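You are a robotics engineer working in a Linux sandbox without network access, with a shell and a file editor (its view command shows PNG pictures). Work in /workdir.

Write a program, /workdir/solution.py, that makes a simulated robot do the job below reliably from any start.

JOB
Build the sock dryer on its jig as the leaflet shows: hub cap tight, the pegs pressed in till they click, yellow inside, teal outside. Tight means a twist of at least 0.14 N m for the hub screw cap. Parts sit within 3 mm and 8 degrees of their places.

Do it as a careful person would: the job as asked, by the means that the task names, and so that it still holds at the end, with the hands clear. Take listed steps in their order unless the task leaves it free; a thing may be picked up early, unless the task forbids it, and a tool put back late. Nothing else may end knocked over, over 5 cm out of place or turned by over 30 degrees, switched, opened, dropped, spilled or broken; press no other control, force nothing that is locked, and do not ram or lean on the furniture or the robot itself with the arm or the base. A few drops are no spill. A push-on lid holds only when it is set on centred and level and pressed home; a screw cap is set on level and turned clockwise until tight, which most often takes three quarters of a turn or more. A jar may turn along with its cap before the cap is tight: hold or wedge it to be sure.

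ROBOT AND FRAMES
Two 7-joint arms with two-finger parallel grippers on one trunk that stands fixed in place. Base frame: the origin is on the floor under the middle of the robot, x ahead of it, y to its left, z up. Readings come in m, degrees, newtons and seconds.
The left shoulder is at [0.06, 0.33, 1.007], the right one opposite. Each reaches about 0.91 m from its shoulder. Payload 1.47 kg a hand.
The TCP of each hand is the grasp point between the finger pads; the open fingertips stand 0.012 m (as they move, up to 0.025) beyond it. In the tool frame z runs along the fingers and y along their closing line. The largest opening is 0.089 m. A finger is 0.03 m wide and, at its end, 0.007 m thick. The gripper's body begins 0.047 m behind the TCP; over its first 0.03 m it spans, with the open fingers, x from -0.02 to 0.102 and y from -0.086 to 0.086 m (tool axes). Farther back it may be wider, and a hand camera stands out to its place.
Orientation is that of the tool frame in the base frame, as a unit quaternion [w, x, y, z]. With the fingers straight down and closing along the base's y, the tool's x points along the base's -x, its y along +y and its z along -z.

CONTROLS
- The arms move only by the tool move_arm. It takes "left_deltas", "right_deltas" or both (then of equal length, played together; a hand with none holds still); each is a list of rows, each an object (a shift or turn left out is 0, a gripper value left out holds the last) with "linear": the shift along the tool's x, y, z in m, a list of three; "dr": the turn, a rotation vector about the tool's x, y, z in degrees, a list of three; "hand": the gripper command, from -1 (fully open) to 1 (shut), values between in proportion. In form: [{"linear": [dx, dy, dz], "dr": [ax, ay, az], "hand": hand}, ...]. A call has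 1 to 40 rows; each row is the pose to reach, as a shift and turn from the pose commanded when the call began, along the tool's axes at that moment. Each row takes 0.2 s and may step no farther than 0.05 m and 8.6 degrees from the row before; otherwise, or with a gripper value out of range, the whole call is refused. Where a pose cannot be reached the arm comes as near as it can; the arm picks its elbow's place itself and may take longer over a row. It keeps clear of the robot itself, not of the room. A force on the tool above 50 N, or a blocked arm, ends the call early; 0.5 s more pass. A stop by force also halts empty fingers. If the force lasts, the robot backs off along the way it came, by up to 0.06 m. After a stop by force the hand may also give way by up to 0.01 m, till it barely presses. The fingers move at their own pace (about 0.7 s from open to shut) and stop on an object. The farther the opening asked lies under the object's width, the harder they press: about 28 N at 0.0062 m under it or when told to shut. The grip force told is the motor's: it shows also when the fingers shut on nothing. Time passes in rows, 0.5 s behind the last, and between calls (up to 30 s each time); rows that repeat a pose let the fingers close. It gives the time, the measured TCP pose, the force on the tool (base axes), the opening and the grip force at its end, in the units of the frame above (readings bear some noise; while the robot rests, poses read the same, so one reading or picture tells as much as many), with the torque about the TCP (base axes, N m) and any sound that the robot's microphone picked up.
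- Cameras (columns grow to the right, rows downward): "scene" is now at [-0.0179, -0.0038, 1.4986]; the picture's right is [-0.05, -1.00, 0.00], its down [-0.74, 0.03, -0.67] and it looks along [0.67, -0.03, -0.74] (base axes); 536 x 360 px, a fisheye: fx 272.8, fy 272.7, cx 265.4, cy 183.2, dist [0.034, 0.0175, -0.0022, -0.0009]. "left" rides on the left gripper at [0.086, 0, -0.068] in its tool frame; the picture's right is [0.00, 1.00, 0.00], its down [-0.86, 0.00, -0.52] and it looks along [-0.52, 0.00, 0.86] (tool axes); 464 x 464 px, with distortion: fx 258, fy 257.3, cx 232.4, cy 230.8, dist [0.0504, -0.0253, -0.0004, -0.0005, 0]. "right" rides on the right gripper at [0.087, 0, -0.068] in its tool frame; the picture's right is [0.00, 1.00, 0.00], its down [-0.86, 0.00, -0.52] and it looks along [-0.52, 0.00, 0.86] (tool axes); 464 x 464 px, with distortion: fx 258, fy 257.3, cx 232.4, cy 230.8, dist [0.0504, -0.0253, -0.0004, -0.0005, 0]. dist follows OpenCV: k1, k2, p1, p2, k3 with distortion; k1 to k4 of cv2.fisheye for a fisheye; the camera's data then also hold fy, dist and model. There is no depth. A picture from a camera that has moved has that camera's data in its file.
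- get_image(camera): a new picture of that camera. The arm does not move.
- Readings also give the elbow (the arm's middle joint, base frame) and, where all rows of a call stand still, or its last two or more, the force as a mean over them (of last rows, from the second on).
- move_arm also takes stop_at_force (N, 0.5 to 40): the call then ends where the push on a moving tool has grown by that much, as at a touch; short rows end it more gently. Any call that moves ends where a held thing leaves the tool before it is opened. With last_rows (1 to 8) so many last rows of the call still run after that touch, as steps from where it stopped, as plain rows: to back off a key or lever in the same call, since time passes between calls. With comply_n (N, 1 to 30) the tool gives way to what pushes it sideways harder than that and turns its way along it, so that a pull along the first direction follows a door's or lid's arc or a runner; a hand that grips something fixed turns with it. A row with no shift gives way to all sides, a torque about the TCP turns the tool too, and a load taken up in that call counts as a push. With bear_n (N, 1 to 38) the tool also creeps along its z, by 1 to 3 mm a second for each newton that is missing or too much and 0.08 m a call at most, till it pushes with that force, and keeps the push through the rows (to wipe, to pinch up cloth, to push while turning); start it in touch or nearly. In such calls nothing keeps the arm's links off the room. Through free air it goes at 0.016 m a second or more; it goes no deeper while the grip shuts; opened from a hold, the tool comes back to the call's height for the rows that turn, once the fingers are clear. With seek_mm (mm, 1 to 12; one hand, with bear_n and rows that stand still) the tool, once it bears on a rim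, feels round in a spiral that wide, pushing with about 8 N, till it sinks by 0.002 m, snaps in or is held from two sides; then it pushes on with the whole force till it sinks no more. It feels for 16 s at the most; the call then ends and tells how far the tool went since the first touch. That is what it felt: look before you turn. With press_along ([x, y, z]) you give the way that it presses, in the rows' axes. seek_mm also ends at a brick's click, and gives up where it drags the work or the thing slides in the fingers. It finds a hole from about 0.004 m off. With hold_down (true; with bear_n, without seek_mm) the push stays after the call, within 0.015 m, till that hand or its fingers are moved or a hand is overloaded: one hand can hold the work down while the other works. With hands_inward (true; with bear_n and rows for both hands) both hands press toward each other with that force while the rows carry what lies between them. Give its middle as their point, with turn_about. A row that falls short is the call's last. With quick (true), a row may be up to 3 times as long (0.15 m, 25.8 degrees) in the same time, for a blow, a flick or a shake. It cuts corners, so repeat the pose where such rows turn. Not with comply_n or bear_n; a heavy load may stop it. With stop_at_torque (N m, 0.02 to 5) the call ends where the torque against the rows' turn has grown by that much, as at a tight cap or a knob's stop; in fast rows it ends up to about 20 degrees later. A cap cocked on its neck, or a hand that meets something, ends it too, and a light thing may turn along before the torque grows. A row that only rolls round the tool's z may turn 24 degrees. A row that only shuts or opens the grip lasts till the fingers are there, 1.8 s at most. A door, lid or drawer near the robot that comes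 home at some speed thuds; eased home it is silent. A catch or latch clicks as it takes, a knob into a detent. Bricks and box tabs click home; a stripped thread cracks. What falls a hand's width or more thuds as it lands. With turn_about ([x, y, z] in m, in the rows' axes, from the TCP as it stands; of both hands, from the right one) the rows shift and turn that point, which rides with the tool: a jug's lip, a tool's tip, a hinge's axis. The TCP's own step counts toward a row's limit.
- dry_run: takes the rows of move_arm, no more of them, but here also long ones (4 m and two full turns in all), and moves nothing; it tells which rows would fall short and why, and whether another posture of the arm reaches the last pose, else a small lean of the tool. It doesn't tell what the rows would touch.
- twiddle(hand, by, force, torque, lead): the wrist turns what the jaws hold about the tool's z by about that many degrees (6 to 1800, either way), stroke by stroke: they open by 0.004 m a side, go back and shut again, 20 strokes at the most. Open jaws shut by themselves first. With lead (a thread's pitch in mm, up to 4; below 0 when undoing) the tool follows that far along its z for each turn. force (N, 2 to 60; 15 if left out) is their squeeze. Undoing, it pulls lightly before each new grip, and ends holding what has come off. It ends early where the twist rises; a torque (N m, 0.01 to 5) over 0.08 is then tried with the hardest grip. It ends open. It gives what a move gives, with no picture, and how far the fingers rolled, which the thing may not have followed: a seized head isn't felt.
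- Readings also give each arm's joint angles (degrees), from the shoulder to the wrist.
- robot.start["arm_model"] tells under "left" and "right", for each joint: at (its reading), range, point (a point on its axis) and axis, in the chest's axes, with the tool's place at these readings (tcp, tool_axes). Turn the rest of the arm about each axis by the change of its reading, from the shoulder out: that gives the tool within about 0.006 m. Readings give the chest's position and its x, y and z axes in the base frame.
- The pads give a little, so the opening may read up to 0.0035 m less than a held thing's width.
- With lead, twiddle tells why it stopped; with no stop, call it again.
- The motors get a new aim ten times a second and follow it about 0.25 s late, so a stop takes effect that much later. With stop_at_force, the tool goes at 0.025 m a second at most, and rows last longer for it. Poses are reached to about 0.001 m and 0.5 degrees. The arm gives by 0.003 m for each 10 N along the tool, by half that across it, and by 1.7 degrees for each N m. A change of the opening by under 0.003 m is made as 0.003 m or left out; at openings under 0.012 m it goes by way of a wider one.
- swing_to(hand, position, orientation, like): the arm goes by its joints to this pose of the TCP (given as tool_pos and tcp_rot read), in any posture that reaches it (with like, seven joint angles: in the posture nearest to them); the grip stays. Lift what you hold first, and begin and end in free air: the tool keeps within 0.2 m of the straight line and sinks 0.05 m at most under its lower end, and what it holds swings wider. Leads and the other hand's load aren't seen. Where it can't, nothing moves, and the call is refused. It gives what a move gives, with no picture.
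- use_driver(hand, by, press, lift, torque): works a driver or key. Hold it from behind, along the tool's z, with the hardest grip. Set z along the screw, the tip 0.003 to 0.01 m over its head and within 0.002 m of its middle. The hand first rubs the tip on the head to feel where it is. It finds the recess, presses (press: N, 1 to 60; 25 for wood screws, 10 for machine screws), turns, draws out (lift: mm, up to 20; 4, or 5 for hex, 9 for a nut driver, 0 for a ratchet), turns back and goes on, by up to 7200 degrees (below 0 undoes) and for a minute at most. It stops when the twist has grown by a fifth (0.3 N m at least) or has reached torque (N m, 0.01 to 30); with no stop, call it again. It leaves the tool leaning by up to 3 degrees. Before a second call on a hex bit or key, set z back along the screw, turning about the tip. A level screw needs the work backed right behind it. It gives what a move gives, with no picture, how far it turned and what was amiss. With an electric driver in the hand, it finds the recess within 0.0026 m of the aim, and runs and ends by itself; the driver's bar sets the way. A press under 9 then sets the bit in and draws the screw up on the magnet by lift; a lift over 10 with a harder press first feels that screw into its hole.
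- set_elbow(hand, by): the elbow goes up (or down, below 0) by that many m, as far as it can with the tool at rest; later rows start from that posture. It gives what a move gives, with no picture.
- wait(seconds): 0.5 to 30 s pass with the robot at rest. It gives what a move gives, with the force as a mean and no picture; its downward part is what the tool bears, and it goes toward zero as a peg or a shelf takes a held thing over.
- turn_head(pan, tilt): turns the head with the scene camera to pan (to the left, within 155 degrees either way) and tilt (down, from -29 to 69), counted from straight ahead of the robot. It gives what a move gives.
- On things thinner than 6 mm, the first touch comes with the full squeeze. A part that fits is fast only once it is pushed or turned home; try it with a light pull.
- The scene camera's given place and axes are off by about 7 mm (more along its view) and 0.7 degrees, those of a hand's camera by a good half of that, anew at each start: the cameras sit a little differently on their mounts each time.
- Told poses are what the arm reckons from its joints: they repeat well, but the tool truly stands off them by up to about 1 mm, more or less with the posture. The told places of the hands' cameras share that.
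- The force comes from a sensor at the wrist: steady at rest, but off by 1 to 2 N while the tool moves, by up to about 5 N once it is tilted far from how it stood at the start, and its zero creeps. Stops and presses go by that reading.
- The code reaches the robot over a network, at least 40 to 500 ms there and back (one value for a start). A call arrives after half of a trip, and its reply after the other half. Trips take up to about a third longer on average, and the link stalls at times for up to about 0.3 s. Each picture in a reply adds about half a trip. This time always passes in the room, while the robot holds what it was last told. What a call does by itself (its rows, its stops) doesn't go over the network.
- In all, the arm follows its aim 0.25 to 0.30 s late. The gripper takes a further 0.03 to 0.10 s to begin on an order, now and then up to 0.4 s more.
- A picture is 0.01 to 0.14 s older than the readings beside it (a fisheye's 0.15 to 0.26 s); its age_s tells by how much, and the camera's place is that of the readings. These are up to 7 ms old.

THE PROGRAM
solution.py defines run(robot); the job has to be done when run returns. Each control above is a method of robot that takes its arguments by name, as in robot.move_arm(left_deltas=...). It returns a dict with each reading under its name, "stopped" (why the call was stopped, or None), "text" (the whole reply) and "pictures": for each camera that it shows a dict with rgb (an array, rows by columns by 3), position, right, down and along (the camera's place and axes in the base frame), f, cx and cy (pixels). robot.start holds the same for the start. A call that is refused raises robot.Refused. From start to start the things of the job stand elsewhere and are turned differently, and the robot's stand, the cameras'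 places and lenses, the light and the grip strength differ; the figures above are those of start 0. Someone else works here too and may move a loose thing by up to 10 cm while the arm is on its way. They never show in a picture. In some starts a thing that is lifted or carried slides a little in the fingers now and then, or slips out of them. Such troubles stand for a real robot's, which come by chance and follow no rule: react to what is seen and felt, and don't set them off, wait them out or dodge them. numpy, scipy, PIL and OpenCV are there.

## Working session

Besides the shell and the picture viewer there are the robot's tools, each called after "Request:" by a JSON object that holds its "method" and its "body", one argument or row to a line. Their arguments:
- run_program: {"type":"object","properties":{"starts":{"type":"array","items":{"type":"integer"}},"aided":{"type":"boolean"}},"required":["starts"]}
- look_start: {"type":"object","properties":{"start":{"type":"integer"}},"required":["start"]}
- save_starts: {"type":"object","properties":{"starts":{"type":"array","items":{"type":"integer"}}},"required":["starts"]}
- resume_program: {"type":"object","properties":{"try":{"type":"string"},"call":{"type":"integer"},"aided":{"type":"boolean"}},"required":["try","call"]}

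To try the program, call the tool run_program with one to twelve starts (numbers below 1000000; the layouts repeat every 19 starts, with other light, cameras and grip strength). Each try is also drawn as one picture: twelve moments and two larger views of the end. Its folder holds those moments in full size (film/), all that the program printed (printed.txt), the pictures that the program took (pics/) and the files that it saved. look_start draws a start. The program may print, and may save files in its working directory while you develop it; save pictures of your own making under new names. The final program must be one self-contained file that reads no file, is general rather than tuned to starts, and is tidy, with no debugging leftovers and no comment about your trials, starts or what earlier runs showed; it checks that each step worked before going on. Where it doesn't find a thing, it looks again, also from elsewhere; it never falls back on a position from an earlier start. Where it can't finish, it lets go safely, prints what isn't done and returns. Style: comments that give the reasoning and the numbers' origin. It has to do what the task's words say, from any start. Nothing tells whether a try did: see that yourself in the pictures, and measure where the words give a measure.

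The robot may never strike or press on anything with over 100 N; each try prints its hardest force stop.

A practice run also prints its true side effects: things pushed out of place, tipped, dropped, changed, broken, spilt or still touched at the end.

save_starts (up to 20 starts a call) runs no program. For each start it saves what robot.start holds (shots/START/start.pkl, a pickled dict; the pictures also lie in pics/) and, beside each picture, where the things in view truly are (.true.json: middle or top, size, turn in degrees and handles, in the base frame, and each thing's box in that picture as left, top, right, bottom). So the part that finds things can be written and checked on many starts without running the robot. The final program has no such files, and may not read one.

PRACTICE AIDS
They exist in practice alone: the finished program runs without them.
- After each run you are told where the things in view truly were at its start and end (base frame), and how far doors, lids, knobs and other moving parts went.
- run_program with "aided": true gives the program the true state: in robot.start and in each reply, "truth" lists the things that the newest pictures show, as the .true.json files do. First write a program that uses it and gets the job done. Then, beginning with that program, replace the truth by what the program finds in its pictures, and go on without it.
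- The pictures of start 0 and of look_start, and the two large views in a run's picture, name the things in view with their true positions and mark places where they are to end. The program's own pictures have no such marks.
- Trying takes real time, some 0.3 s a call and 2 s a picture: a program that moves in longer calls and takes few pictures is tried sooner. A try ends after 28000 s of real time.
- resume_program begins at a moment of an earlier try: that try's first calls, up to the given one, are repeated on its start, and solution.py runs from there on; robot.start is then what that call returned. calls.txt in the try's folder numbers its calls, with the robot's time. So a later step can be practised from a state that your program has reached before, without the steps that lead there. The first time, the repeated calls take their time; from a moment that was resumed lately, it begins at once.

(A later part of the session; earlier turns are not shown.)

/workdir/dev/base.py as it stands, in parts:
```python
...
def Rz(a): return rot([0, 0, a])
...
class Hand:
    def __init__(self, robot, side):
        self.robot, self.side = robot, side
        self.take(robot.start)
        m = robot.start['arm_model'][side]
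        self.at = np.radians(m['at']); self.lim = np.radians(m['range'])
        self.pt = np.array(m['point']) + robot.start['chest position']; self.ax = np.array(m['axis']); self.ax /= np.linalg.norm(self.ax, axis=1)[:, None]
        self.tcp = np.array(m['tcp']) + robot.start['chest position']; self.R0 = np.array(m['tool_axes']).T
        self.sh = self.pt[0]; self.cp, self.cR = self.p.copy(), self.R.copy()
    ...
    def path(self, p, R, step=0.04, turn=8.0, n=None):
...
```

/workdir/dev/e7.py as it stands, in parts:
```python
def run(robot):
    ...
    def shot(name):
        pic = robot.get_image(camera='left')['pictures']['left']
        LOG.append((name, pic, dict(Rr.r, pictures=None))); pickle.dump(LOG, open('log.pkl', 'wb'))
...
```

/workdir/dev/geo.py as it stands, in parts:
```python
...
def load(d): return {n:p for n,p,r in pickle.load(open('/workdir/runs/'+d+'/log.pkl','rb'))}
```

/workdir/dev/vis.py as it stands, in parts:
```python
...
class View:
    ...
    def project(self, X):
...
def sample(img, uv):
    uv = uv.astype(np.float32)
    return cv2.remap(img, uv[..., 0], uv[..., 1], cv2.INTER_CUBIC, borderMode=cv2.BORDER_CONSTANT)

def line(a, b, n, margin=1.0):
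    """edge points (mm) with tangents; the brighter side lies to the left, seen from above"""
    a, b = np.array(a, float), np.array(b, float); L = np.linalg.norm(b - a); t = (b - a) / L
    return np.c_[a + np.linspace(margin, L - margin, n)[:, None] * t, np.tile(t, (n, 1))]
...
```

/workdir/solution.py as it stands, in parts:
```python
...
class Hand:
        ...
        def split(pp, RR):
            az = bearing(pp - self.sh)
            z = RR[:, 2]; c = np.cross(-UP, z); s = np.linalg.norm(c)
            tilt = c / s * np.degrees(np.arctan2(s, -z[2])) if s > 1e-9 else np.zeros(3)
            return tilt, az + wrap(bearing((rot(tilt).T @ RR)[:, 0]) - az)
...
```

View /tmp/v.png

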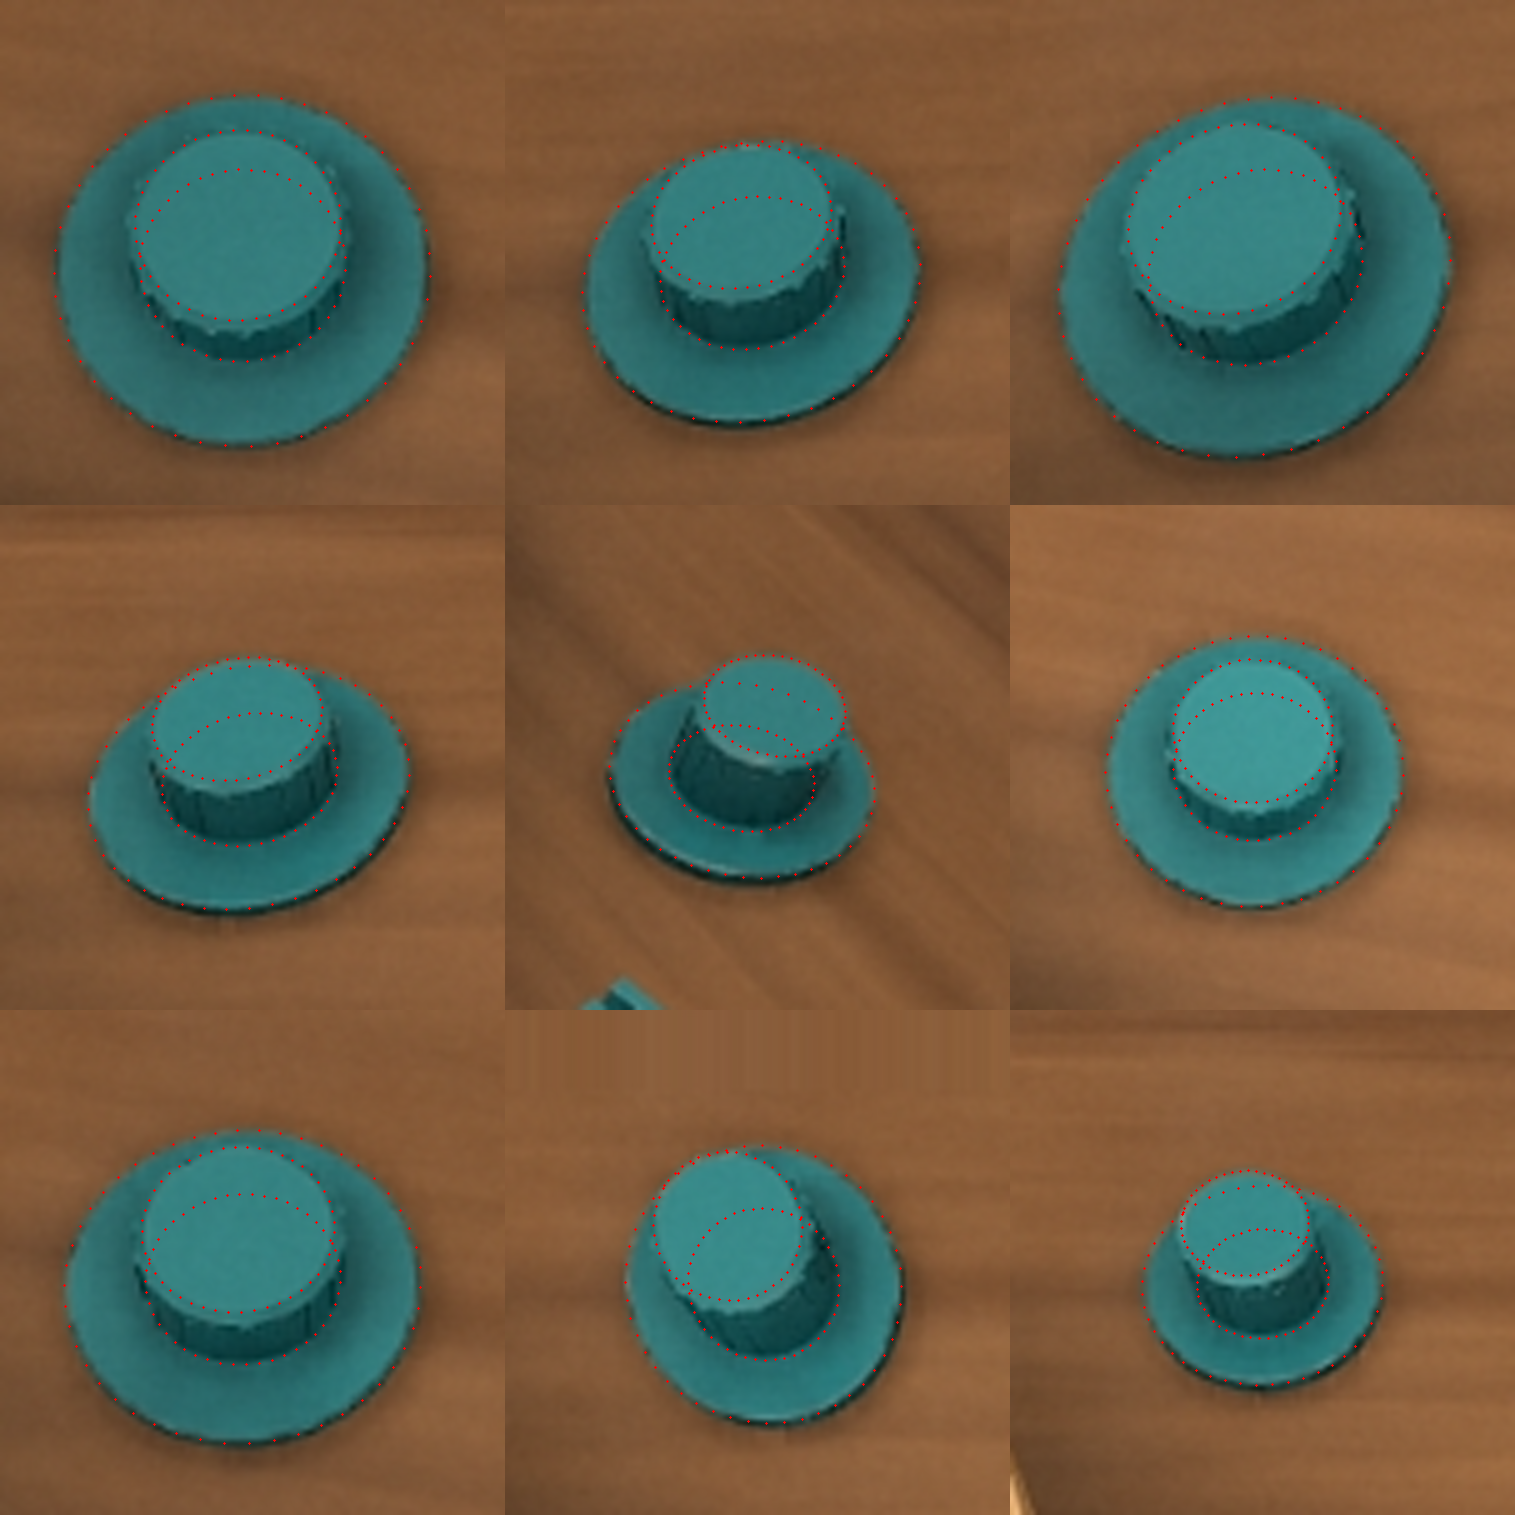

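View /tmp/v2.png

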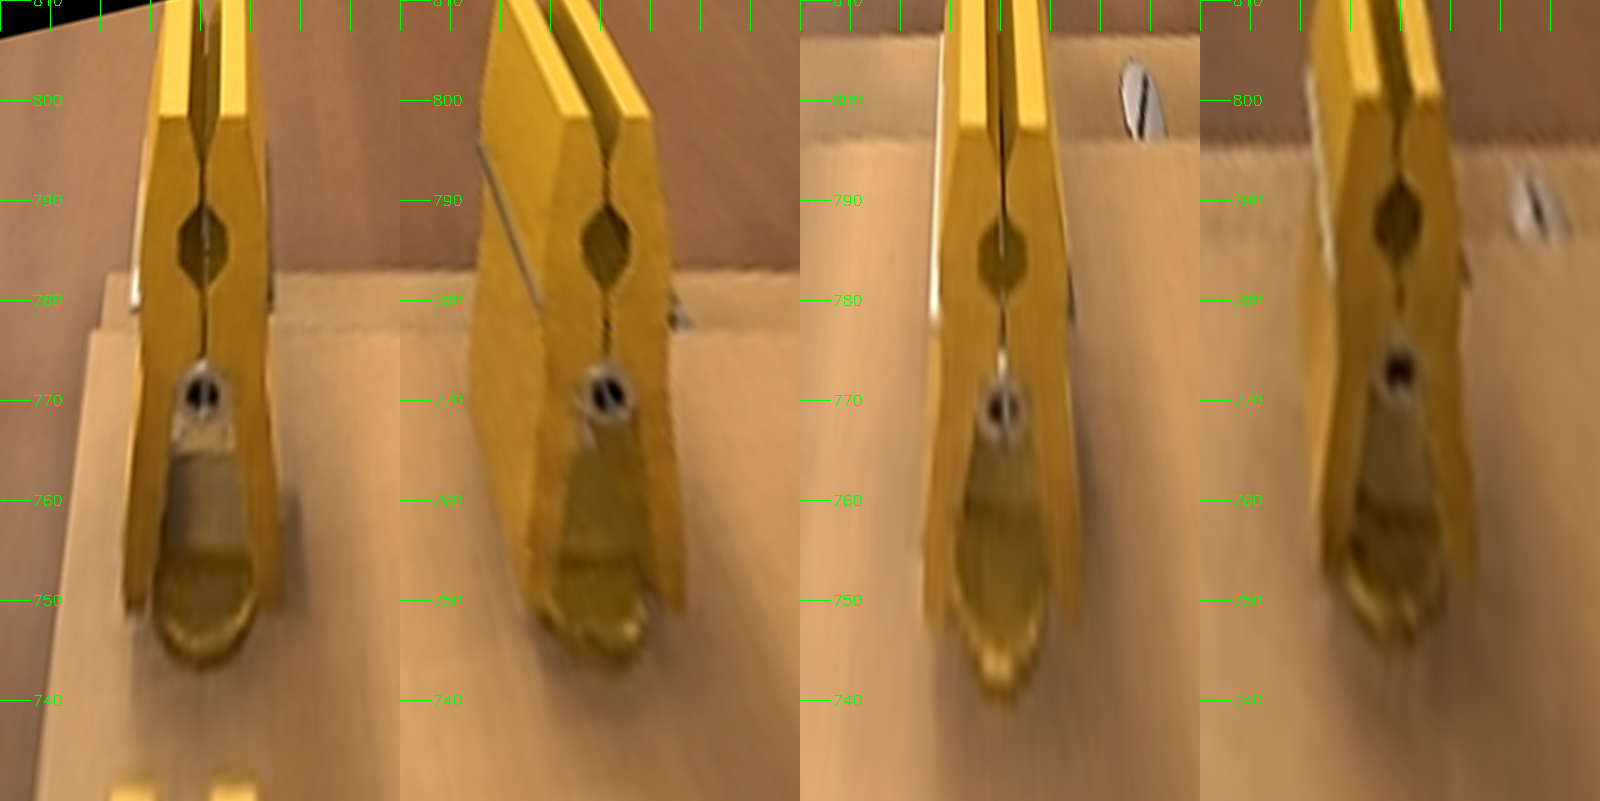

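```bash
cd /workdir
cd dev && cat > /tmp/g.py <<'E'
import sys; sys.path.insert(0,'/workdir/dev')
from vis import *
ims=[]
for s in range(19):
    st=pickle.load(open(f'/workdir/shots/{s}/start.pkl','rb')); v=View(st['pictures']['scene'])
    xs=np.arange(1.25,0.40,-0.003); ys=np.arange(0.65,-0.55,-0.003)
    X=np.stack(np.broadcast_arrays(xs[:,None],ys[None,:],0.73),-1)
    if s==6: X=X@Rz(45).T
    im=sample(v.rgb,v.project(X)).clip(0,255).astype(np.uint8)[:,:,::-1].copy()
    for x in (0.9,1.0): r=int((1.25-x)/0.003); cv2.line(im,(0,r),(399,r),(0,255,0))
    cv2.putText(im,str(s),(5,20),0,0.7,(0,0,255),2); ims.append(im)
    print(s,st['left_tool_pos'],st['right_tool_pos'],st['head pan, tilt'],np.round(st['left_joint angles']),np.round(st['right_joint angles']))
ims.append(ims[0]*0)
cv2.imwrite('/tmp/v.png',np.vstack([np.hstack(ims[i:i+4]) for i in range(0,20,4)]))
m=st['arm_model']['left']; print({k:np.round(v,4).tolist() for k,v in m.items()})
E
python3 /tmp/g.py
```

```text
0 [0.4352, 0.1579, 1.0587] [0.3416, -0.6149, 1.0495] [-2.6, 48.1] [  82.  -21.  -48.  115.  -16.   80. -141.] [-43. -15.  -2. 119.  -0.  76. 135.]
1 [0.443, 0.1317, 1.0532] [0.3445, -0.6118, 1.1298] [-0.1, 45.4] [  62.  -11.  -31.  113.   -6.   77. -148.] [-35. -14.  -8. 105.  -2.  89. 137.]
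2 [0.4502, 0.6681, 1.0194] [0.4041, -0.2265, 1.0867] [-4.3, 57.5] [-23.   8. -19.  99.   3.  73. 137.] [  78.  -36.  -44.  119.  -24.   89. -139.]
3 [0.4614, 0.1665, 1.0403] [0.4443, -0.2259, 1.118] [3.3, 42.6] [  82.  -16.  -53.  114.  -13.   76. -147.] [  94.  -35.  -55.  106.  -28.   96. -138.]
4 [0.4379, 0.1509, 1.0617] [0.3406, -0.616, 1.1134] [3.2, 42.6] [  82.  -19.  -48.  114.  -14.   80. -142.] [-43. -14.  -2. 108.  -1.  86. 135.]
5 [0.3752, 0.1127, 1.1031] [0.3428, -0.6137, 1.0574] [-0.9, 46.9] [  40.  -18.   -4.  113.   -1.   85. -144.] [-43. -15.  -2. 118.  -1.  77. 135.]
6 [0.4078, 0.528, 1.0639] [0.3194, 0.0218, 1.1348] [48.2, 29.0] [-52. -16.  19. 117.   5.  79. 146.] [  47.   -7.    6.   97.    1.   90. -127.]
7 [0.4401, 0.1444, 1.0634] [0.3368, -0.6194, 1.1368] [1.7, 56.9] [  63.  -13.  -32.  113.   -7.   78. -148.] [-37. -14.  -8. 103.  -2.  90. 136.]
8 [0.4324, 0.1654, 1.0696] [0.3599, -0.1547, 1.1482] [4.6, 44.3] [  36.  -14.  -11.  115.   -3.   79. -154.] [  69.  -27.  -27.  109.  -12.   95. -137.]
9 [0.3753, 0.1128, 1.1405] [0.4144, -0.2059, 1.078] [-19.5, 45.8] [  40.  -17.   -4.  106.   -1.   91. -144.] [  80.  -32.  -45.  118.  -22.   86. -139.]
10 [0.438, 0.1504, 1.0596] [0.3404, -0.6161, 1.1261] [2.8, 56.1] [  82.  -19.  -48.  114.  -14.   80. -142.] [-43. -14.  -2. 105.  -0.  89. 135.]
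11 [0.377, 0.1058, 1.0787] [0.3455, -0.6106, 1.0778] [-9.0, 57.7] [  51.  -18.  -14.  116.   -4.   81. -141.] [-42. -15.  -2. 114.  -1.  81. 136.]
12 [0.4331, 0.1624, 1.0446] [0.334, -0.6218, 1.0634] [21.1, 26.2] [  83.  -23.  -49.  118.  -17.   78. -141.] [-44. -15.  -2. 117.  -0.  78. 134.]
13 [0.4297, 0.1719, 1.0443] [0.3466, -0.6099, 1.0601] [-0.9, 49.5] [  40.  -16.  -14.  120.   -4.   75. -153.] [-54. -16.   8. 118.   2.  78. 134.]
14 [0.4274, 0.1769, 1.0748] [0.3304, -0.6255, 1.0786] [-17.9, 38.3] [  39.  -16.  -14.  116.   -4.   80. -154.] [-56. -15.   7. 114.   2.  81. 131.]
15 [0.4387, 0.1477, 1.0409] [0.3386, -0.6178, 1.1142] [-7.2, 53.7] [  83.  -19.  -50.  116.  -15.   76. -142.] [-43. -14.  -2. 108.  -1.  87. 135.]
16 [0.3677, 0.1351, 1.1196] [0.3998, -0.2335, 1.0968] [-24.3, 58.8] [  44.  -21.   -9.  113.   -3.   88. -144.] [  78.  -37.  -43.  118.  -24.   92. -139.]
17 [0.3595, 0.1547, 1.1478] [0.3427, -0.6135, 1.0753] [-5.2, 56.4] [  62.  -26.  -22.  109.  -10.   94. -140.] [-31. -16. -12. 115.  -3.  80. 138.]
18 [0.351, 0.1754, 1.1271] [0.3441, -0.6125, 1.1168] [0.0, 46.5] [  60.  -30.  -22.  116.  -11.   92. -140.] [-54. -14.   8. 107.   2.  87. 133.]Traceback (most recent call last):
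  File "/tmp/g.py", line 15, in <module>
    m=st['arm_model']['left']; print({k:np.round(v,4).tolist() for k,v in m.items()})
                                        ~~~~~~~~^^^^^
    return _wrapfunc(a, 'round', decimals=decimals, out=out)
    return _wrapit(obj, method, *args, **kwds)
    result = getattr(arr, method)(*args, **kwds)
numpy._core._exceptions._UFuncOutputCastingError: Cannot cast ufunc 'multiply' output from dtype('float64') to dtype('bool') with casting rule 'same_kind'
```

View /tmp/v.png

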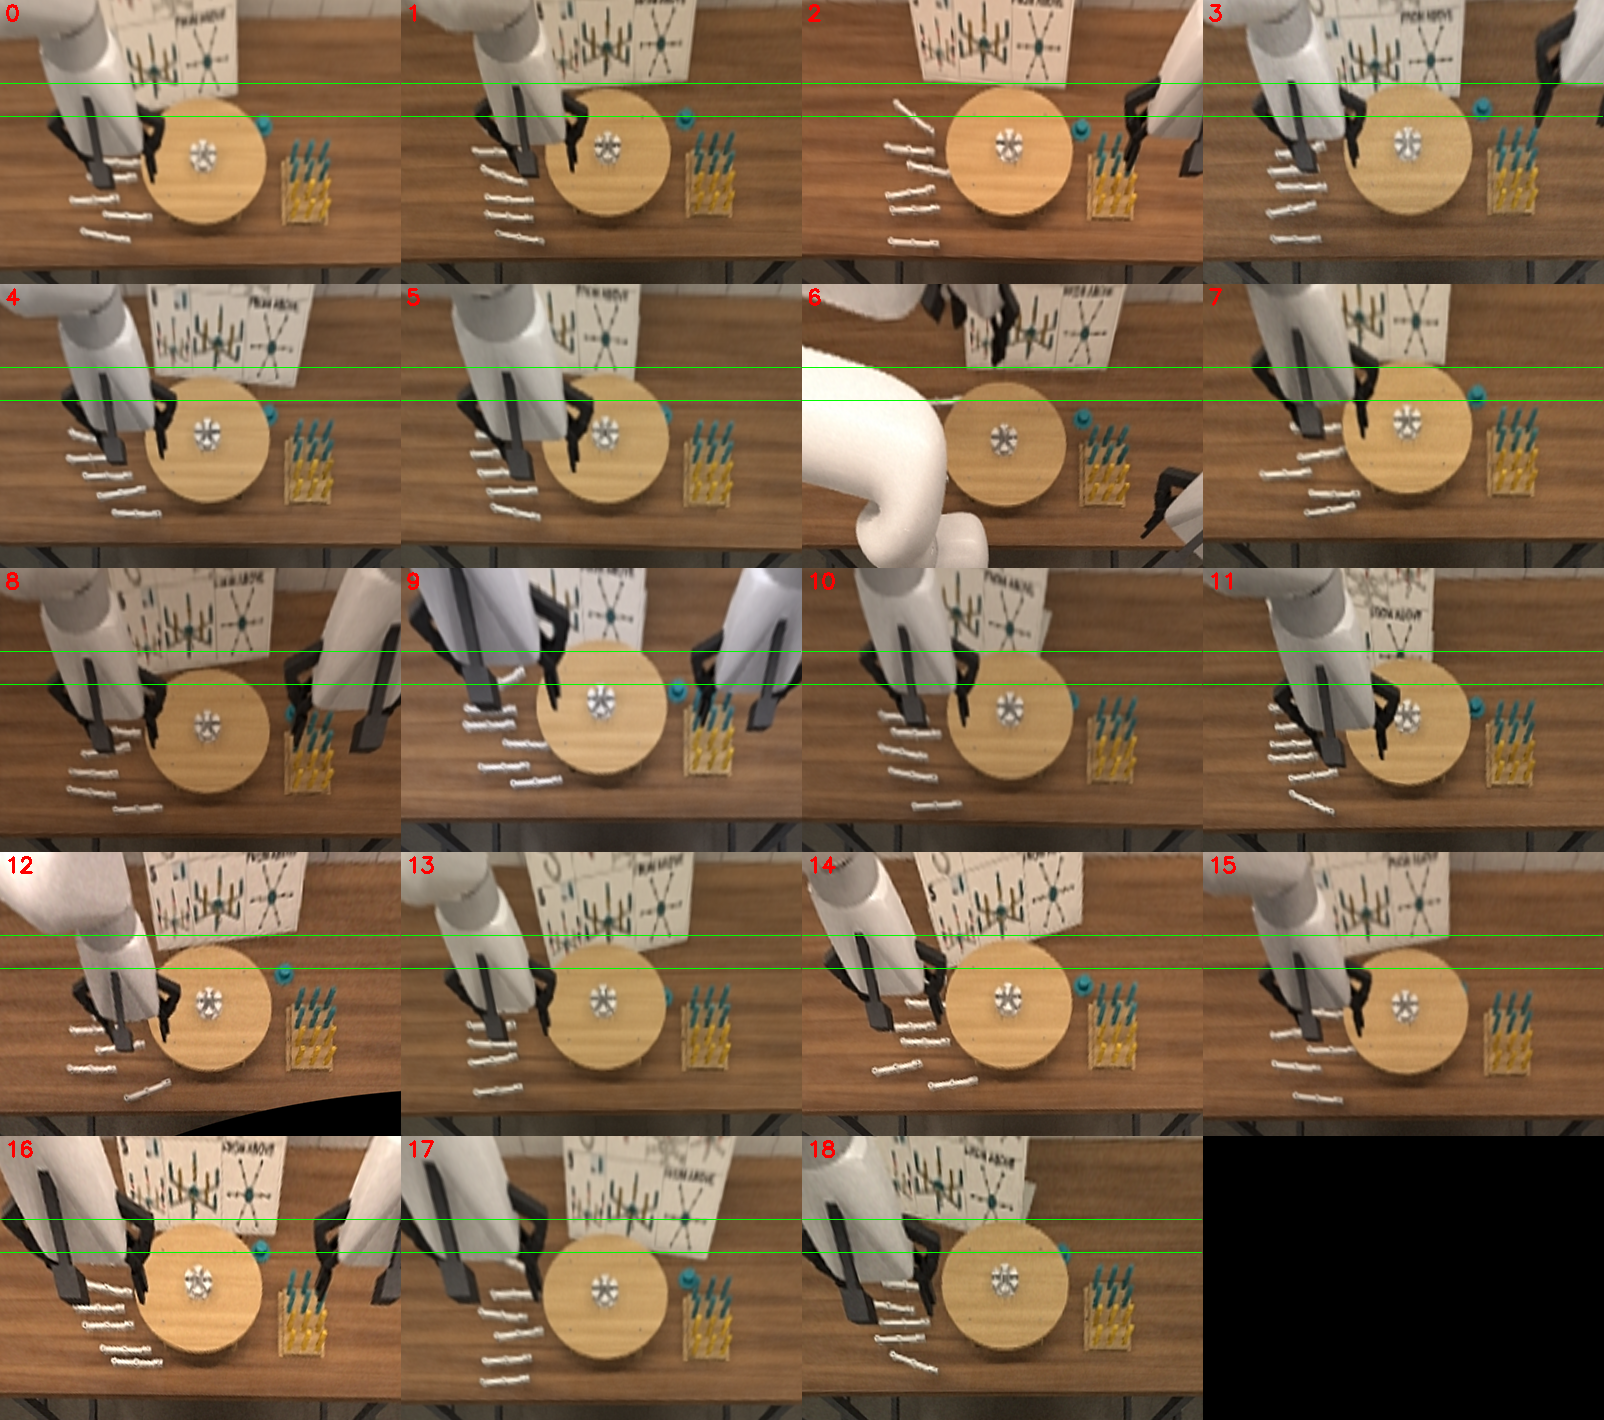

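```bash
mkdir -p /workdir/src && cd /workdir/src && cat > p1_geometry.py <<'E'
"""Builds the sock dryer on its jig in the leaflet's order: arms, cap, yellow pegs, teal pegs.

The head camera only finds the jig.  Both hand cameras are then calibrated on the hub, and every
part is measured by fitting its known edges to a close picture.  Every move is checked against a
hull of the gripper and a model of what stands on the table.  Lengths are in m, angles in degrees.
"""
import functools
import itertools

import cv2
import numpy as np
from scipy.spatial.transform import Rotation

MM = 0.001
UP = np.array([0.0, 0.0, 1.0])

# The product and its jig, measured in close pictures of the hand cameras.
# Heights count from the top of the hub's wedges, which the cameras see best.
TABLE, BOARD = -95.6 * MM, -17.6 * MM
BOARD_RADIUS, HUB_RADIUS, PIN_RADIUS = 168 * MM, 35.5 * MM, 25 * MM
POST_HEIGHT = 10.5 * MM
# An arm's frame: origin on its underside below the root hole, x towards the tip.
ARM_ROOT, ARM_TIP, ARM_HEIGHT = -8.8 * MM, 138.2 * MM, 17.6 * MM
SOCKETS, SOCKET_TOP, SOCKET_RADIUS = (67 * MM, 129.8 * MM), 15.05 * MM, 8.4 * MM
# The cap's frame: origin in the middle of its underside.
FLANGE_RADIUS, FLANGE_TOP, KNOB_RADIUS, CAP_HEIGHT = 29.3 * MM, 2 * MM, 16 * MM, 18 * MM
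# A peg's frame: origin in the middle of its top, x along its 16 mm profile.
PEG_LENGTH, STUD_LENGTH, PEG_IN_RACK = 65 * MM, 10 * MM, 70 * MM
BAR_WIDTH = 12 * MM  # of arms and pegs alike


class Trouble(Exception):
    """A step went wrong; the caller may look again and retry it."""


# ---------------------------------------------------------------------------------- geometry

def rot(vector):
    """Rotation matrix of a rotation vector in degrees."""
    return cv2.Rodrigues(np.radians(np.asarray(vector, float)))[0]


def rotvec(R):
    return Rotation.from_matrix(R).as_rotvec(degrees=True)


def wrap(angle, period=360):
    return (angle + period / 2) % period - period / 2


def heading(angle):
    return np.array([np.cos(np.radians(angle)), np.sin(np.radians(angle)), 0.0])


def bearing(vector):
    return float(np.degrees(np.arctan2(vector[1], vector[0])))


def length(vector):
    return float(np.linalg.norm(vector))


class Pose:
    """A frame: position p, and axes as the columns of R."""

    def __init__(self, p=(0, 0, 0), R=np.eye(3)):
        self.p, self.R = np.array(p, float), R

    def __mul__(self, other):
        return Pose(self.p + self.R @ other.p, self.R @ other.R)

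    def __add__(self, shift):
        return Pose(self.p + shift, self.R)

    def __call__(self, points):
        return self.p + np.asarray(points, float) @ self.R.T

    @property
    def inverse(self):
        return Pose(-self.R.T @ self.p, self.R.T)

    @property
    def yaw(self):
        return bearing(self.R[:, 0])

    def towards(self, other, share):
        return Pose(self.p + share * (other.p - self.p), self.R @ rot(share * rotvec(self.R.T @ other.R)))


def level(p, yaw=0.0):
    return Pose(p, rot(yaw * UP))


def tool(yaw, lean=0.0, roll=0.0):
    """Fingers down, the camera's side towards yaw; with lean the fingers point that way too."""
    return rot([0, 0, yaw]) @ rot([roll, 0, 0]) @ rot([0, -lean, 0]) @ np.diag([1.0, -1.0, -1.0])


def between(a, b, step, turn):
    """Evenly spaced poses after a up to b."""
    count = int(np.ceil(max(length(b.p - a.p) / step, length(rotvec(a.R.T @ b.R)) / turn, 1)))
    return [a.towards(b, (i + 1) / count) for i in range(count)]


# ---------------------------------------------------------------------------------- clearance

FULL_OPENING = 88.7 * MM


def fingertip(opening):
    """How far the tips stand beyond the TCP: 12 mm when open, more as their 54.7 mm links swing in."""
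    return np.sqrt(54.7 ** 2 - (35 - (FULL_OPENING - opening) / MM / 2) ** 2) * MM - 30 * MM


def prism(front, back, slack):
    """Points (x, y, z, radius) on a solid between two rectangles (z, x0, x1, y0, y1), all in mm."""
    front, back = np.array(front, float), np.array(back, float)
    points = []
    for share in np.linspace(0, 1, int(length(back - front) / 14) + 2):
        z, x0, x1, y0, y1 = front + share * (back - front)
        xs, ys = np.linspace(x0, x1, int((x1 - x0) / 8) + 2), np.linspace(y0, y1, int((y1 - y0) / 8) + 2)
        points += [(x, y, z, slack) for x in xs for y in ys if share == 0 or x in (x0, x1) or y in (y0, y1)]
    return np.array(points) * MM


@functools.cache
def gripper_hull(opening):
    """The gripper's skin in the tool frame, from side pictures taken with the other hand.

    The pads are placed to a millimetre and get no slack; the rest gets 2 to 4 mm."""
    tip, inner = fingertip(opening) / MM, opening / MM / 2
    knee_y, knee_z = (np.interp(opening / MM, (12, 30, 89), end) for end in ((57, 65, 86), (-45, -47, -62)))
    finger = np.vstack([
        prism((tip, -15, 15, inner, inner + 7), (tip - 15, -15, 15, inner, inner + 7), 0),
        prism((tip - 16, -15, 15, inner, inner + 12), (tip - 42, -15, 15, inner, inner + 14), 1),
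        prism((tip - 42, -13, 13, inner + 7, inner + 14), (knee_z, -10, 10, knee_y - 7, knee_y), 2)])
    return np.vstack([
        finger, finger * [1, -1, 1, 1],
        prism((-47, -25, 25, -52, 52), (-150, -38, 38, -47, 47), 3),    # body
        prism((-76, -62, -35, -18, 18), (-113, -62, -35, -18, 18), 3),  # box behind it
        prism((-60, 95, 102, -15, 15), (-76, 76, 112, -15, 15), 3),     # camera
        prism((-76, 76, 112, -15, 15), (-120, 38, 50, -15, 15), 3),     # its bracket
        prism((-150, -36, 36, -50, 50), (-190, -36, 36, -50, 50), 4)])  # flange


def balls(pose, points):
    """Points (x, y, z, radius) of a frame, in the frame's parent."""
    return np.c_[pose(points[:, :3]), points[:, 3]]


class Room:
    """What stands on the table: by name, upright solids (x0, y0, x1, y1, radius, top) round a line."""

    def __init__(self, table):
        self.table, self.solids = table, {}

    def put(self, name, *solids):
        self.solids[name] = np.array([[*a[:2], *b[:2], radius, top] for a, b, radius, top in solids]).reshape(-1, 6)

    def forget(self, name):
        self.solids.pop(name, None)

    def gap(self, points, skip=()):
        """Smallest distance of the points (x, y, z, radius) from anything, counted up to 40 mm."""
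        far = 40 * MM
        gap = far if 'table' in skip else min(far, (points[:, 2] - points[:, 3]).min() - self.table)
        solids = np.vstack([np.zeros((0, 6))] + [s for name, s in self.solids.items() if name not in skip])
        low = (points[:, :3] - points[:, 3:]).min(0) - far
        high = (points[:, :2] + points[:, 3:]).max(0) + far
        solids = solids[(np.maximum(solids[:, :2], solids[:, 2:4]) + solids[:, 4:5] > low[:2]).all(1)
                        & (np.minimum(solids[:, :2], solids[:, 2:4]) - solids[:, 4:5] < high).all(1)
                        & (solids[:, 5] > low[2])]
        if not len(solids):
            return gap
        points = points[points[:, 2] - points[:, 3] < solids[:, 5].max() + far]
        dx, dy = points[:, :1] - solids[:, 0], points[:, 1:2] - solids[:, 1]
        ux, uy = (solids[:, 2:4] - solids[:, :2]).T
        along = np.clip((dx * ux + dy * uy) / (ux * ux + uy * uy + 1e-12), 0, 1)
        beside = np.hypot(dx - along * ux, dy - along * uy) - solids[:, 4]
        above = points[:, 2:3] - solids[:, 5]
        distance = np.where((beside > 0) & (above > 0), np.hypot(beside, above), np.maximum(beside, above))
        return min(gap, (distance - points[:, 3:]).min())


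E
cat > p2_hand.py <<'E'
# ---------------------------------------------------------------------------------- the robot

# From the arm model: the wrist's last bend lies 247 mm behind the TCP and 76 mm off the tool's axis,
# and at most 649 mm from the shoulder.  The last 7 mm are left unused, as the arm gets inexact there.
WRIST_BACK, WRIST_ASIDE, STRETCH = 247 * MM, 76 * MM, 642 * MM
GIVE = np.array([0.15, 0.15, 0.3]) * MM  # per newton along the tool's axes, as the robot's data tell
NO_LOAD = np.zeros((0, 4))


class Link:
    """The robot and its newest readings, shared by both hands."""

    def __init__(self, robot):
        self.robot, self.readings = robot, robot.start

    def call(self, control, **arguments):
        try:
            self.readings = getattr(self.robot, control)(**arguments)
        except self.robot.Refused as refusal:
            raise Trouble(f'{control} was refused: {refusal}')
        return self.readings

    def picture(self, camera):
        return self.robot.get_image(camera=camera)['pictures'][camera]


class Hand:
    """One arm: its kinematics, its clearance in the room, and its moves."""

    def __init__(self, link, side, room):
        self.link, self.side, self.room = link, side, room
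        start = link.robot.start
        model = start['arm_model'][side]
        chest = Pose(start['chest position'], np.array(start['chest axes']).T)
        self.zero, self.limits = np.array(model['at']), np.array(model['range'], float)
        self.points, self.axes = chest(model['point']), np.array(model['axis']) @ chest.R.T
        self.axes /= np.linalg.norm(self.axes, axis=1)[:, None]
        self.end = chest * Pose(model['tcp'], np.array(model['tool_axes']).T)
        self.shoulder = self.points[0]
        self.load = NO_LOAD  # points of what is held, in the tool frame

    def reading(self, name):
        return np.array(self.link.readings[f'{self.side}_{name}'], float)

    @property
    def pose(self):
        return Pose(self.reading('tool_pos'), Rotation.from_quat(np.roll(self.reading('tcp_rot'), -1)).as_matrix())

    @property
    def opening(self):
        return float(self.reading('opening'))

    def azimuth(self, point):
        return bearing(point - self.shoulder)

    # ------------------------------------------------------------------------------ kinematics

    def forward(self, joints):
        """The tool's pose, and each joint's centre and axis."""
        p, R, points, axes = np.zeros(3), np.eye(3), [], []
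        for point, axis, angle in zip(self.points, self.axes, joints - self.zero):
            points.append(p + R @ point)
            axes.append(R @ axis)
            R = R @ rot(axis * angle)
            p = points[-1] - R @ point
        return Pose(p, R) * self.end, np.array(points), np.array(axes)

    def wrist(self, pose):
        """Where the wrist's last bend lies when it is turned towards the shoulder."""
        back = pose.p - WRIST_BACK * pose.R[:, 2]
        aside = self.shoulder - back
        aside -= (aside @ pose.R[:, 2]) * pose.R[:, 2]
        return back + WRIST_ASIDE * aside / max(length(aside), 1e-6)

    def stretch(self, pose):
        return length(self.wrist(pose) - self.shoulder)

    def solve(self, pose, joints, swivel=0.0):
        """Joint angles for a pose by damped least squares, the third joint near swivel; or None."""
        joints = np.array(joints, float)
        for _ in range(60):
            reached, points, axes = self.forward(joints)
            miss = np.r_[pose.p - reached.p, 0.2 * np.radians(rotvec(pose.R @ reached.R.T)),
                         0.005 * np.radians(swivel - joints[2])]
            J = np.r_[np.cross(axes, reached.p - points).T, 0.2 * axes.T, 0.005 * np.eye(7)[2:3]]
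            step = np.degrees(np.linalg.solve(J.T @ J + 2e-5 * np.eye(7), J.T @ miss))
            # 8 degrees are kept from each joint's end for the short straight moves that follow.
            moved = np.clip(joints + step * min(1, 20 / np.abs(step).max()),
                            self.limits[:, 0] + 8, self.limits[:, 1] - 8)
            done, joints = np.abs(moved - joints).max() < 0.05, moved
            if done:
                break
        return joints if length(miss[:6]) < 1.5 * MM else None

    def posture(self, pose):
        """A posture with the elbow up and the wrist little twisted, or None."""
        if self.stretch(pose) > STRETCH + 1e-4:
            return None
        spin = np.sign(self.axes[0, 2])
        azimuth = self.azimuth(self.wrist(pose))
        turn = -spin * wrap(pose.yaw - azimuth)
        best, best_cost = None, np.inf
        for twist, bend in ((0, 40), (0, -40), (70, 40), (-70, 40)):
            joints = self.solve(pose, [spin * azimuth, 30, 0, 100, twist, bend, wrap(turn - twist)])
            if joints is not None and self.room.gap(self.links(joints)) > 3 * MM:
                cost = 2 * abs(joints[2]) + abs(joints[4]) + 0.3 * abs(joints[6])
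                if cost < best_cost:
                    best, best_cost = joints, cost
                if abs(joints[2]) < 10 and abs(joints[4]) < 70:
                    break
        return best

    # ------------------------------------------------------------------------------ clearance

    def links(self, joints):
        """Balls that cover the forearm and the wrist; the radii are from pictures of the arm."""
        _, points, axes = self.forward(joints)
        elbow, wrist = points[3], points[5]
        return np.array([[*(wrist + side * axes[5]), 45 * MM] for side in (-45 * MM, 0, 45 * MM)]
                        + [[*(wrist + share * (elbow - wrist)), 55 * MM] for share in np.linspace(0.25, 1, 6)])

    def gap(self, pose, opening, skip=(), load=NO_LOAD):
        """Clearance of the gripper, its load and its wrist at a pose."""
        hull = balls(pose, np.vstack([gripper_hull(round(opening, 3)), load]))
        return self.room.gap(np.vstack([hull, [*self.wrist(pose), 45 * MM]]), skip)

    def fits(self, poses, opening, skip=(), load=NO_LOAD, gap=1 * MM):
        return (all(self.stretch(pose) <= STRETCH + 1e-4 for pose in poses)
                and all(self.gap(pose, opening, skip, load) >= gap for pose in poses))

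    def raised(self, pose, by):
        """The pose lifted, and drawn towards the shoulder as far as the reach demands."""
        pose = pose + by * UP
        for _ in range(100):
            if self.stretch(pose) <= STRETCH:
                break
            pose = pose + -2 * MM * heading(self.azimuth(self.wrist(pose)))
        return pose

    # ------------------------------------------------------------------------------ moves

    def play(self, poses, opening=None, **options):
        """Runs through the poses, one a row; tells whether the call was stopped."""
        here = self.pose.inverse
        rows = [{'linear': (here * pose).p.tolist(), 'dr': rotvec((here * pose).R).tolist()} for pose in poses]
        if opening is not None:
            for row in rows:
                row['hand'] = float(np.clip(1 - 2 * opening / FULL_OPENING, -1, 1))
        return bool(self.link.call('move_arm', **{self.side + '_deltas': rows}, **options)['stopped'])

    def grip(self, opening):
        self.play([self.pose] * 2, opening)

    def line(self, pose, step=25 * MM, opening=None, **options):
        """A straight move, in calls of 40 rows at the most; tells whether it was stopped."""
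        for _ in range(8):
            poses = between(self.pose, pose, step, 7)
            if self.play(poses[:40], opening, **options):
                return True
            if len(poses) <= 40:
                break
        return False

    def move(self, pose, careful=False, opening=None):
        """A straight move through free air.  Near things it goes slowly and stops at a touch."""
        touch = {'stop_at_force': 10} if careful else {}
        if self.line(pose, (5 if careful else 25) * MM, opening, **touch):
            raise Trouble(f'the {self.side} hand was stopped on its way')
        if length(self.pose.p - pose.p) > 4 * MM:
            raise Trouble(f'the {self.side} hand fell short')

    def settle(self, pose):
        """Comes down onto a pose to about 0.3 mm.

        The motors' aim ignores steps under half a millimetre, so the last sideways corrections
        ride on downward steps."""
        for height in (8 * MM, 4 * MM, 0):
            self.move(pose + height * UP, careful=True)

    def swing_is_clear(self, start, end, gap):
        count = int(np.abs(end - start).max() / 2.5) + 2
        for share in np.linspace(0, 1, count):
            joints = start + share * (end - start)
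            if (self.gap(self.forward(joints)[0], self.opening, load=self.load) < gap
                    or self.room.gap(self.links(joints)) < gap):
                return False
        return True

    def travel(self, goal):
        """Goes to a pose in free air, no higher than need be, so that a part would not fall far.

        Long straight moves let the elbow sink towards the table; so the arm swings by its joints to
        a chosen posture above the goal and comes down from there."""
        here, now = self.pose, self.reading('joint angles')
        gap = 16 * MM  # the arm model is good to 6 mm, and a swing is fast
        if (length(goal.p - here.p) < 0.1 and length(rotvec(here.R.T @ goal.R)) < 12
                and self.fits(between(here, goal, 10 * MM, 4), self.opening, load=self.load, gap=8 * MM)):
            return self.move(goal)
        final = self.posture(goal)
        if final is None:
            raise Trouble(f'the {self.side} hand cannot reach its goal')
        lifts = np.array([0, 20, 40, 65, 90, 120, 160, 210]) * MM
        starts = [(lift, self.raised(here, lift)) for lift in lifts]
        starts = [(lift, pose, self.solve(pose, now, now[2]) if lift else now) for lift, pose in starts]
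        ends = [(lift, self.raised(goal, lift)) for lift in lifts]
        ends = [(lift, pose, self.solve(pose, final, final[2])) for lift, pose in ends]
        starts, ends = ([(lift, pose, joints) for lift, pose, joints in options if joints is not None
                         and self.gap(pose, self.opening, load=self.load) >= gap] for options in (starts, ends))
        for (up, start, first), (down, end, last) in sorted(itertools.product(starts, ends),
                                                            key=lambda pair: pair[0][0] + pair[1][0]):
            if self.swing_is_clear(first, last, gap):
                if up:
                    self.move(start)
                self.swing(end, last)
                if down:
                    self.move(goal, careful=self.gap(goal, self.opening, load=self.load) < gap)
                return
        raise Trouble(f'the {self.side} hand has no clear way to its goal')

    def swing(self, pose, joints):
        quaternion = np.roll(Rotation.from_matrix(pose.R).as_quat(), 1)
        if self.link.call('swing_to', hand=self.side, position=pose.p.tolist(), orientation=quaternion.tolist(),
                          like=joints.tolist())['stopped']:
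            raise Trouble(f'the {self.side} hand was stopped in a swing')


E
cat > /tmp/t1.py <<'E'
import pickle,time
np.set_printoptions(precision=4,suppress=True,linewidth=200)
class Rb: start=pickle.load(open('/workdir/shots/0/start.pkl','rb'))
room=Room(0.73); H=np.array([0.7104,0.0305,0.8256])
room.put('jig',(H,H,BOARD_RADIUS+0.002,0.808),(H,H,0.036,0.826),(H,H,0.007,0.836))
room.put('pegs',*[([x-.002,y],[x+.002,y],0.0075,0.8) for x in (.604,.658,.712,.766) for y in (-.228,-.27,-.312)])
R=Hand(Link(Rb),'right',room)
print(len(gripper_hull(0.03)),fingertip(0.012),fingertip(0.0887))
for n,p,r in pickle.load(open('/workdir/runs/009_start0/log.pkl','rb')):
    R.link.readings=r; t=time.time(); g=R.gap(R.pose,0.0887); t1=time.time(); q=R.posture(R.pose); t2=time.time()
    f=R.forward(R.reading('joint angles'))
    print(n,'gap %.1f'%(g*1e3),'fk err',np.round((f[0].p-R.pose.p)*1e3,1),None if q is None else np.round(q),'ms %.1f %.1f'%((t1-t)*1e3,(t2-t1)*1e3), np.round((R.wrist(R.pose)-R.forward(q)[1][5])*1e3) if q is not None else '')
E
cat p1_geometry.py p2_hand.py /tmp/t1.py > /tmp/t.py && python3 /tmp/t.py
```

```text
1254 0.024597321362865417 0.012036769618989522
hub0 gap 40.0 fk err [ 0.1 -0.2  0. ] [ 29.  27.  -0. 109.  -2.   5.   2.] ms 1.8 3.8 [-1.  2.  0.]
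hub1 gap 21.4 fk err [ 0. -0.  0.] [ 29.  41.   0. 116.  -0. -37.   0.] ms 0.3 2.4 [-0.  1.  0.]
hub2 gap 35.2 fk err [-0.5  0.3  0. ] [  17.   38.    0.   94.   82.   41. -117.] ms 0.3 18.0 [-15. -30. -48.]
hub3 gap 33.7 fk err [ 0.2 -0.5 -0.4] [ 32.  35.  -0.  98. -72.  20.  89.] ms 0.4 20.7 [-44.  22. -41.]
hub4 gap 22.4 fk err [-0.2  0.4 -0.3] [ 29.  45.   0. 123.   0. -63.  -0.] ms 0.4 2.6 [ 0. -1.  0.]
hub5 gap 37.1 fk err [-0.1 -0.3 -0.6] [ 29.  33.   0. 108.   0.  -1.  -1.] ms 0.3 1.3 [ 0. -0.  0.]
cap0 gap -3.2 fk err [-0.2  0.3 -0.9] [ 12.  53.   0.  90.  -0. -12.   0.] ms 0.5 1.5 [-0.  0.  0.]
cap1 gap 0.2 fk err [-0.3  0.  -0.2] [ 19.  63.  -0.  89.  23. -47.  -7.] ms 0.6 4.5 [ 18. -86.  51.]
cap2 gap -5.1 fk err [ 0.3 -0.2  0.2] [ 24.  66.  -0.  73.  56. -31. -34.] ms 0.5 6.1 [  -3. -107.   15.]
cap3 gap -6.5 fk err [ 0.3 -0.9  0. ] [ 17.  65.  -0.  94.  16. -57.  -3.] ms 0.6 4.5 [ 25. -79.  96.]
peg0 gap 30.9 fk err [-0.2  0.  -0.2] [  3.  15.  -0. 132. -33.   2.  35.] ms 0.3 6.7 [-11.  33.  -7.]
peg1 gap 25.9 fk err [ 0.1  0.1 -0.2] [ -12.   25.    0.  116.   73.   50. -128.] ms 0.4 14.5 [-31. -24. -43.]
```

```bash
cd /workdir/src && python3 - <<'E'
s=open('p2_hand.py').read()
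s=s.replace('''        """Clearance of the gripper, its load and its wrist at a pose."""
        hull = balls(pose, np.vstack([gripper_hull(round(opening, 3)), load]))
        return self.room.gap(np.vstack([hull, [*self.wrist(pose), 45 * MM]]), skip)
''','''        """Clearance of the gripper and its load at a pose."""
        return self.room.gap(balls(pose, np.vstack([gripper_hull(round(opening, 3)), load])), skip)
''')
open('p2_hand.py','w').write(s)
s=open('p1_geometry.py').read()
s=s.replace('''        prism((-150, -36, 36, -50, 50), (-190, -36, 36, -50, 50), 4)])  # flange
''','''        prism((-150, -36, 36, -50, 50), (-190, -36, 36, -50, 50), 4),   # flange
        np.array([[0, 0, -215, 48], [0, 0, -255, 48]]) * MM])           # wrist


def pinch(point, yaw, lean, width):
    """The tool's pose that takes a thing of this width with the fingers' lowest corner level with point.

    The upright line through point passes the TCP, so that pushes along it twist nothing; at a strong
    lean it would miss the pads, and then passes just beside that corner instead."""
    angle = np.radians(abs(lean))
    depth = fingertip(width) * np.cos(angle) + 15 * MM * np.sin(angle)
    ahead = fingertip(width) * np.sin(angle) - 15 * MM * np.cos(angle)
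    return Pose(point + depth * UP - np.sign(lean) * max(0, ahead) * heading(yaw), tool(yaw, lean))
''')
open('p1_geometry.py','w').write(s)
E
cat > ../dev/dbg.py <<'E'
import pickle
np.set_printoptions(precision=4, suppress=True, linewidth=200)
LOG = []
def rd(h, tag=''):
    r = h.link.readings
    extra = [l for l in r['text'].split('\n') if not l.startswith(('left_', 'right_', 'chest', 'head', 'time', 'left joints', 'right joints'))]
    extra = [e[:24] if 'changed by as much' in e else e[:200] for e in extra]
    print(tag, 't', r['time_s'], 'p', np.round(h.pose.p * 1000, 1), 'yaw %.0f' % h.pose.yaw, 'F', h.reading('contact_force'), 'T', h.reading('ft_torque'), 'w', h.opening, extra or '')
def snap(h, name):
    pic = h.link.picture(h.side)
    LOG.append((name, pic, dict(h.link.readings, pictures=None, side=h.side))); pickle.dump(LOG, open('log.pkl', 'wb'))
def known(robot):
    H = np.array([0.7106, 0.0322, 0.8249]); room = Room(H[2] + TABLE); link = Link(robot)
    room.put('jig', (H, H, BOARD_RADIUS + 0.002, H[2] + BOARD)); room.put('hub', (H, H, 0.036, H[2]), (H, H, 0.007, H[2] + POST_HEIGHT))
    room.put('arms', *[(H, H + 0.155 * heading(a), 0.0085, H[2] - 0.002) for a in range(30, 360, 60)])
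    for x in (.604, .658, .712, .766):
        for y in (-.228, -.27, -.312): room.put(('peg', x, y), ([x - .002, y], [x + .002, y], 0.0075, 0.8))
    room.put('leaflet', ([0.96, -0.09], [0.93, 0.3], 0.01, 1.0))
    return H, room, Hand(link, 'left', room), Hand(link, 'right', room)
E
cat > ../dev/e9.py <<'E'
def run(robot):
    H, room, L, R = known(robot)
    L.travel(Pose([0.35, 0.5, 1.0], tool(30))); rd(L, 'park')
    cap = np.array([0.8878, -0.1451, room.table]); opts = []
    for yaw in range(-30, 70, 5):
        for lean in range(20, 65, 5):
            g = pinch(cap + 0.004 * UP, yaw, lean, 0.032); s = pinch(H + 0.004 * UP, yaw, lean, 0.032)
            if R.fits([g, g + 0.05 * UP], 0.044): opts.append((lean + abs(yaw - 13) * 0.3, yaw, lean, round(R.gap(g, 0.044, ['table']), 4)))
    print(sorted(opts)[:6]); _, yaw, lean, _ = min(opts)
    g = pinch(cap + 0.004 * UP, yaw, lean, 0.032)
    R.grip(0.044); R.travel(g + 0.05 * UP); snap(R, 'caphover'); R.settle(g + 0.02 * UP); R.move(g, True); rd(R, 'down'); snap(R, 'caparound')
    R.grip(0); rd(R, 'grip'); held = R.pose.inverse * level(cap); snap(R, 'capgrip')
    R.load = np.array([[*held.p, 0.03]]); R.move(g + 0.05 * UP)
    s = level(H, 29 - yaw) * held.inverse
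    R.travel(s + 0.035 * UP); snap(R, 'posthover'); R.settle(s + 0.016 * UP); print('seat', s.p)
    R.line(s + -0.002 * UP, 0.001, stop_at_force=4); rd(R, 'seton'); snap(R, 'seton')
    for k in range(2):
        here = R.pose; axis = level(H)
        R.play([axis * level([0, 0, 0], -a) * axis.inverse * here for a in (5, 10, 15, 15)], stop_at_torque=0.2); rd(R, 'turn')
    R.grip(0.044); R.load = NO_LOAD; R.move(R.pose + 0.04 * UP); snap(R, 'released')
    R.travel(Pose([0.4, -0.45, 1.0], tool(-20)))
    L.grip(0.044); HL = np.array([0.7104, 0.0305, 0.8256]); az = L.azimuth(HL); top = 0.009
    def at(a, z): return pinch(HL + z * UP, az + a, 14, 0.032)
    print([round(L.stretch(at(a, z)), 4) for a in (0, 60) for z in (top, 0.05)])
    L.travel(at(0, 0.05)); snap(L, 'lhover'); L.settle(at(0, top + 0.02)); L.move(at(0, top), True); rd(L, 'ldown')
    L.play([at(a, top) for a in np.linspace(0, 56, 8)[1:]])
    for k in range(12):
        L.grip(0); rd(L, 'g')
        stopped = L.play([at(a, top) for a in np.linspace(56, -56, 29)[1:]] + [at(-56, top)] * 2, stop_at_torque=0.2); rd(L, 'stroke')
        a0 = wrap(L.pose.yaw - az); L.grip(0.044); rd(L, 'o')
        if k % 3 == 0 or stopped: snap(L, 'stroke%d' % k)
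        if stopped: break
        L.play([at(a, top) for a in np.linspace(a0, 56, 16)[1:]])
    L.move(L.raised(L.pose, 0.03), True); L.travel(at(0, 0.07)); snap(L, 'done')
    L.travel(Pose([0.35, 0.5, 1.0], tool(30)))
E
cat p1_geometry.py p2_hand.py ../dev/dbg.py ../dev/e9.py > ../solution.py
```

```text
(no output)
```

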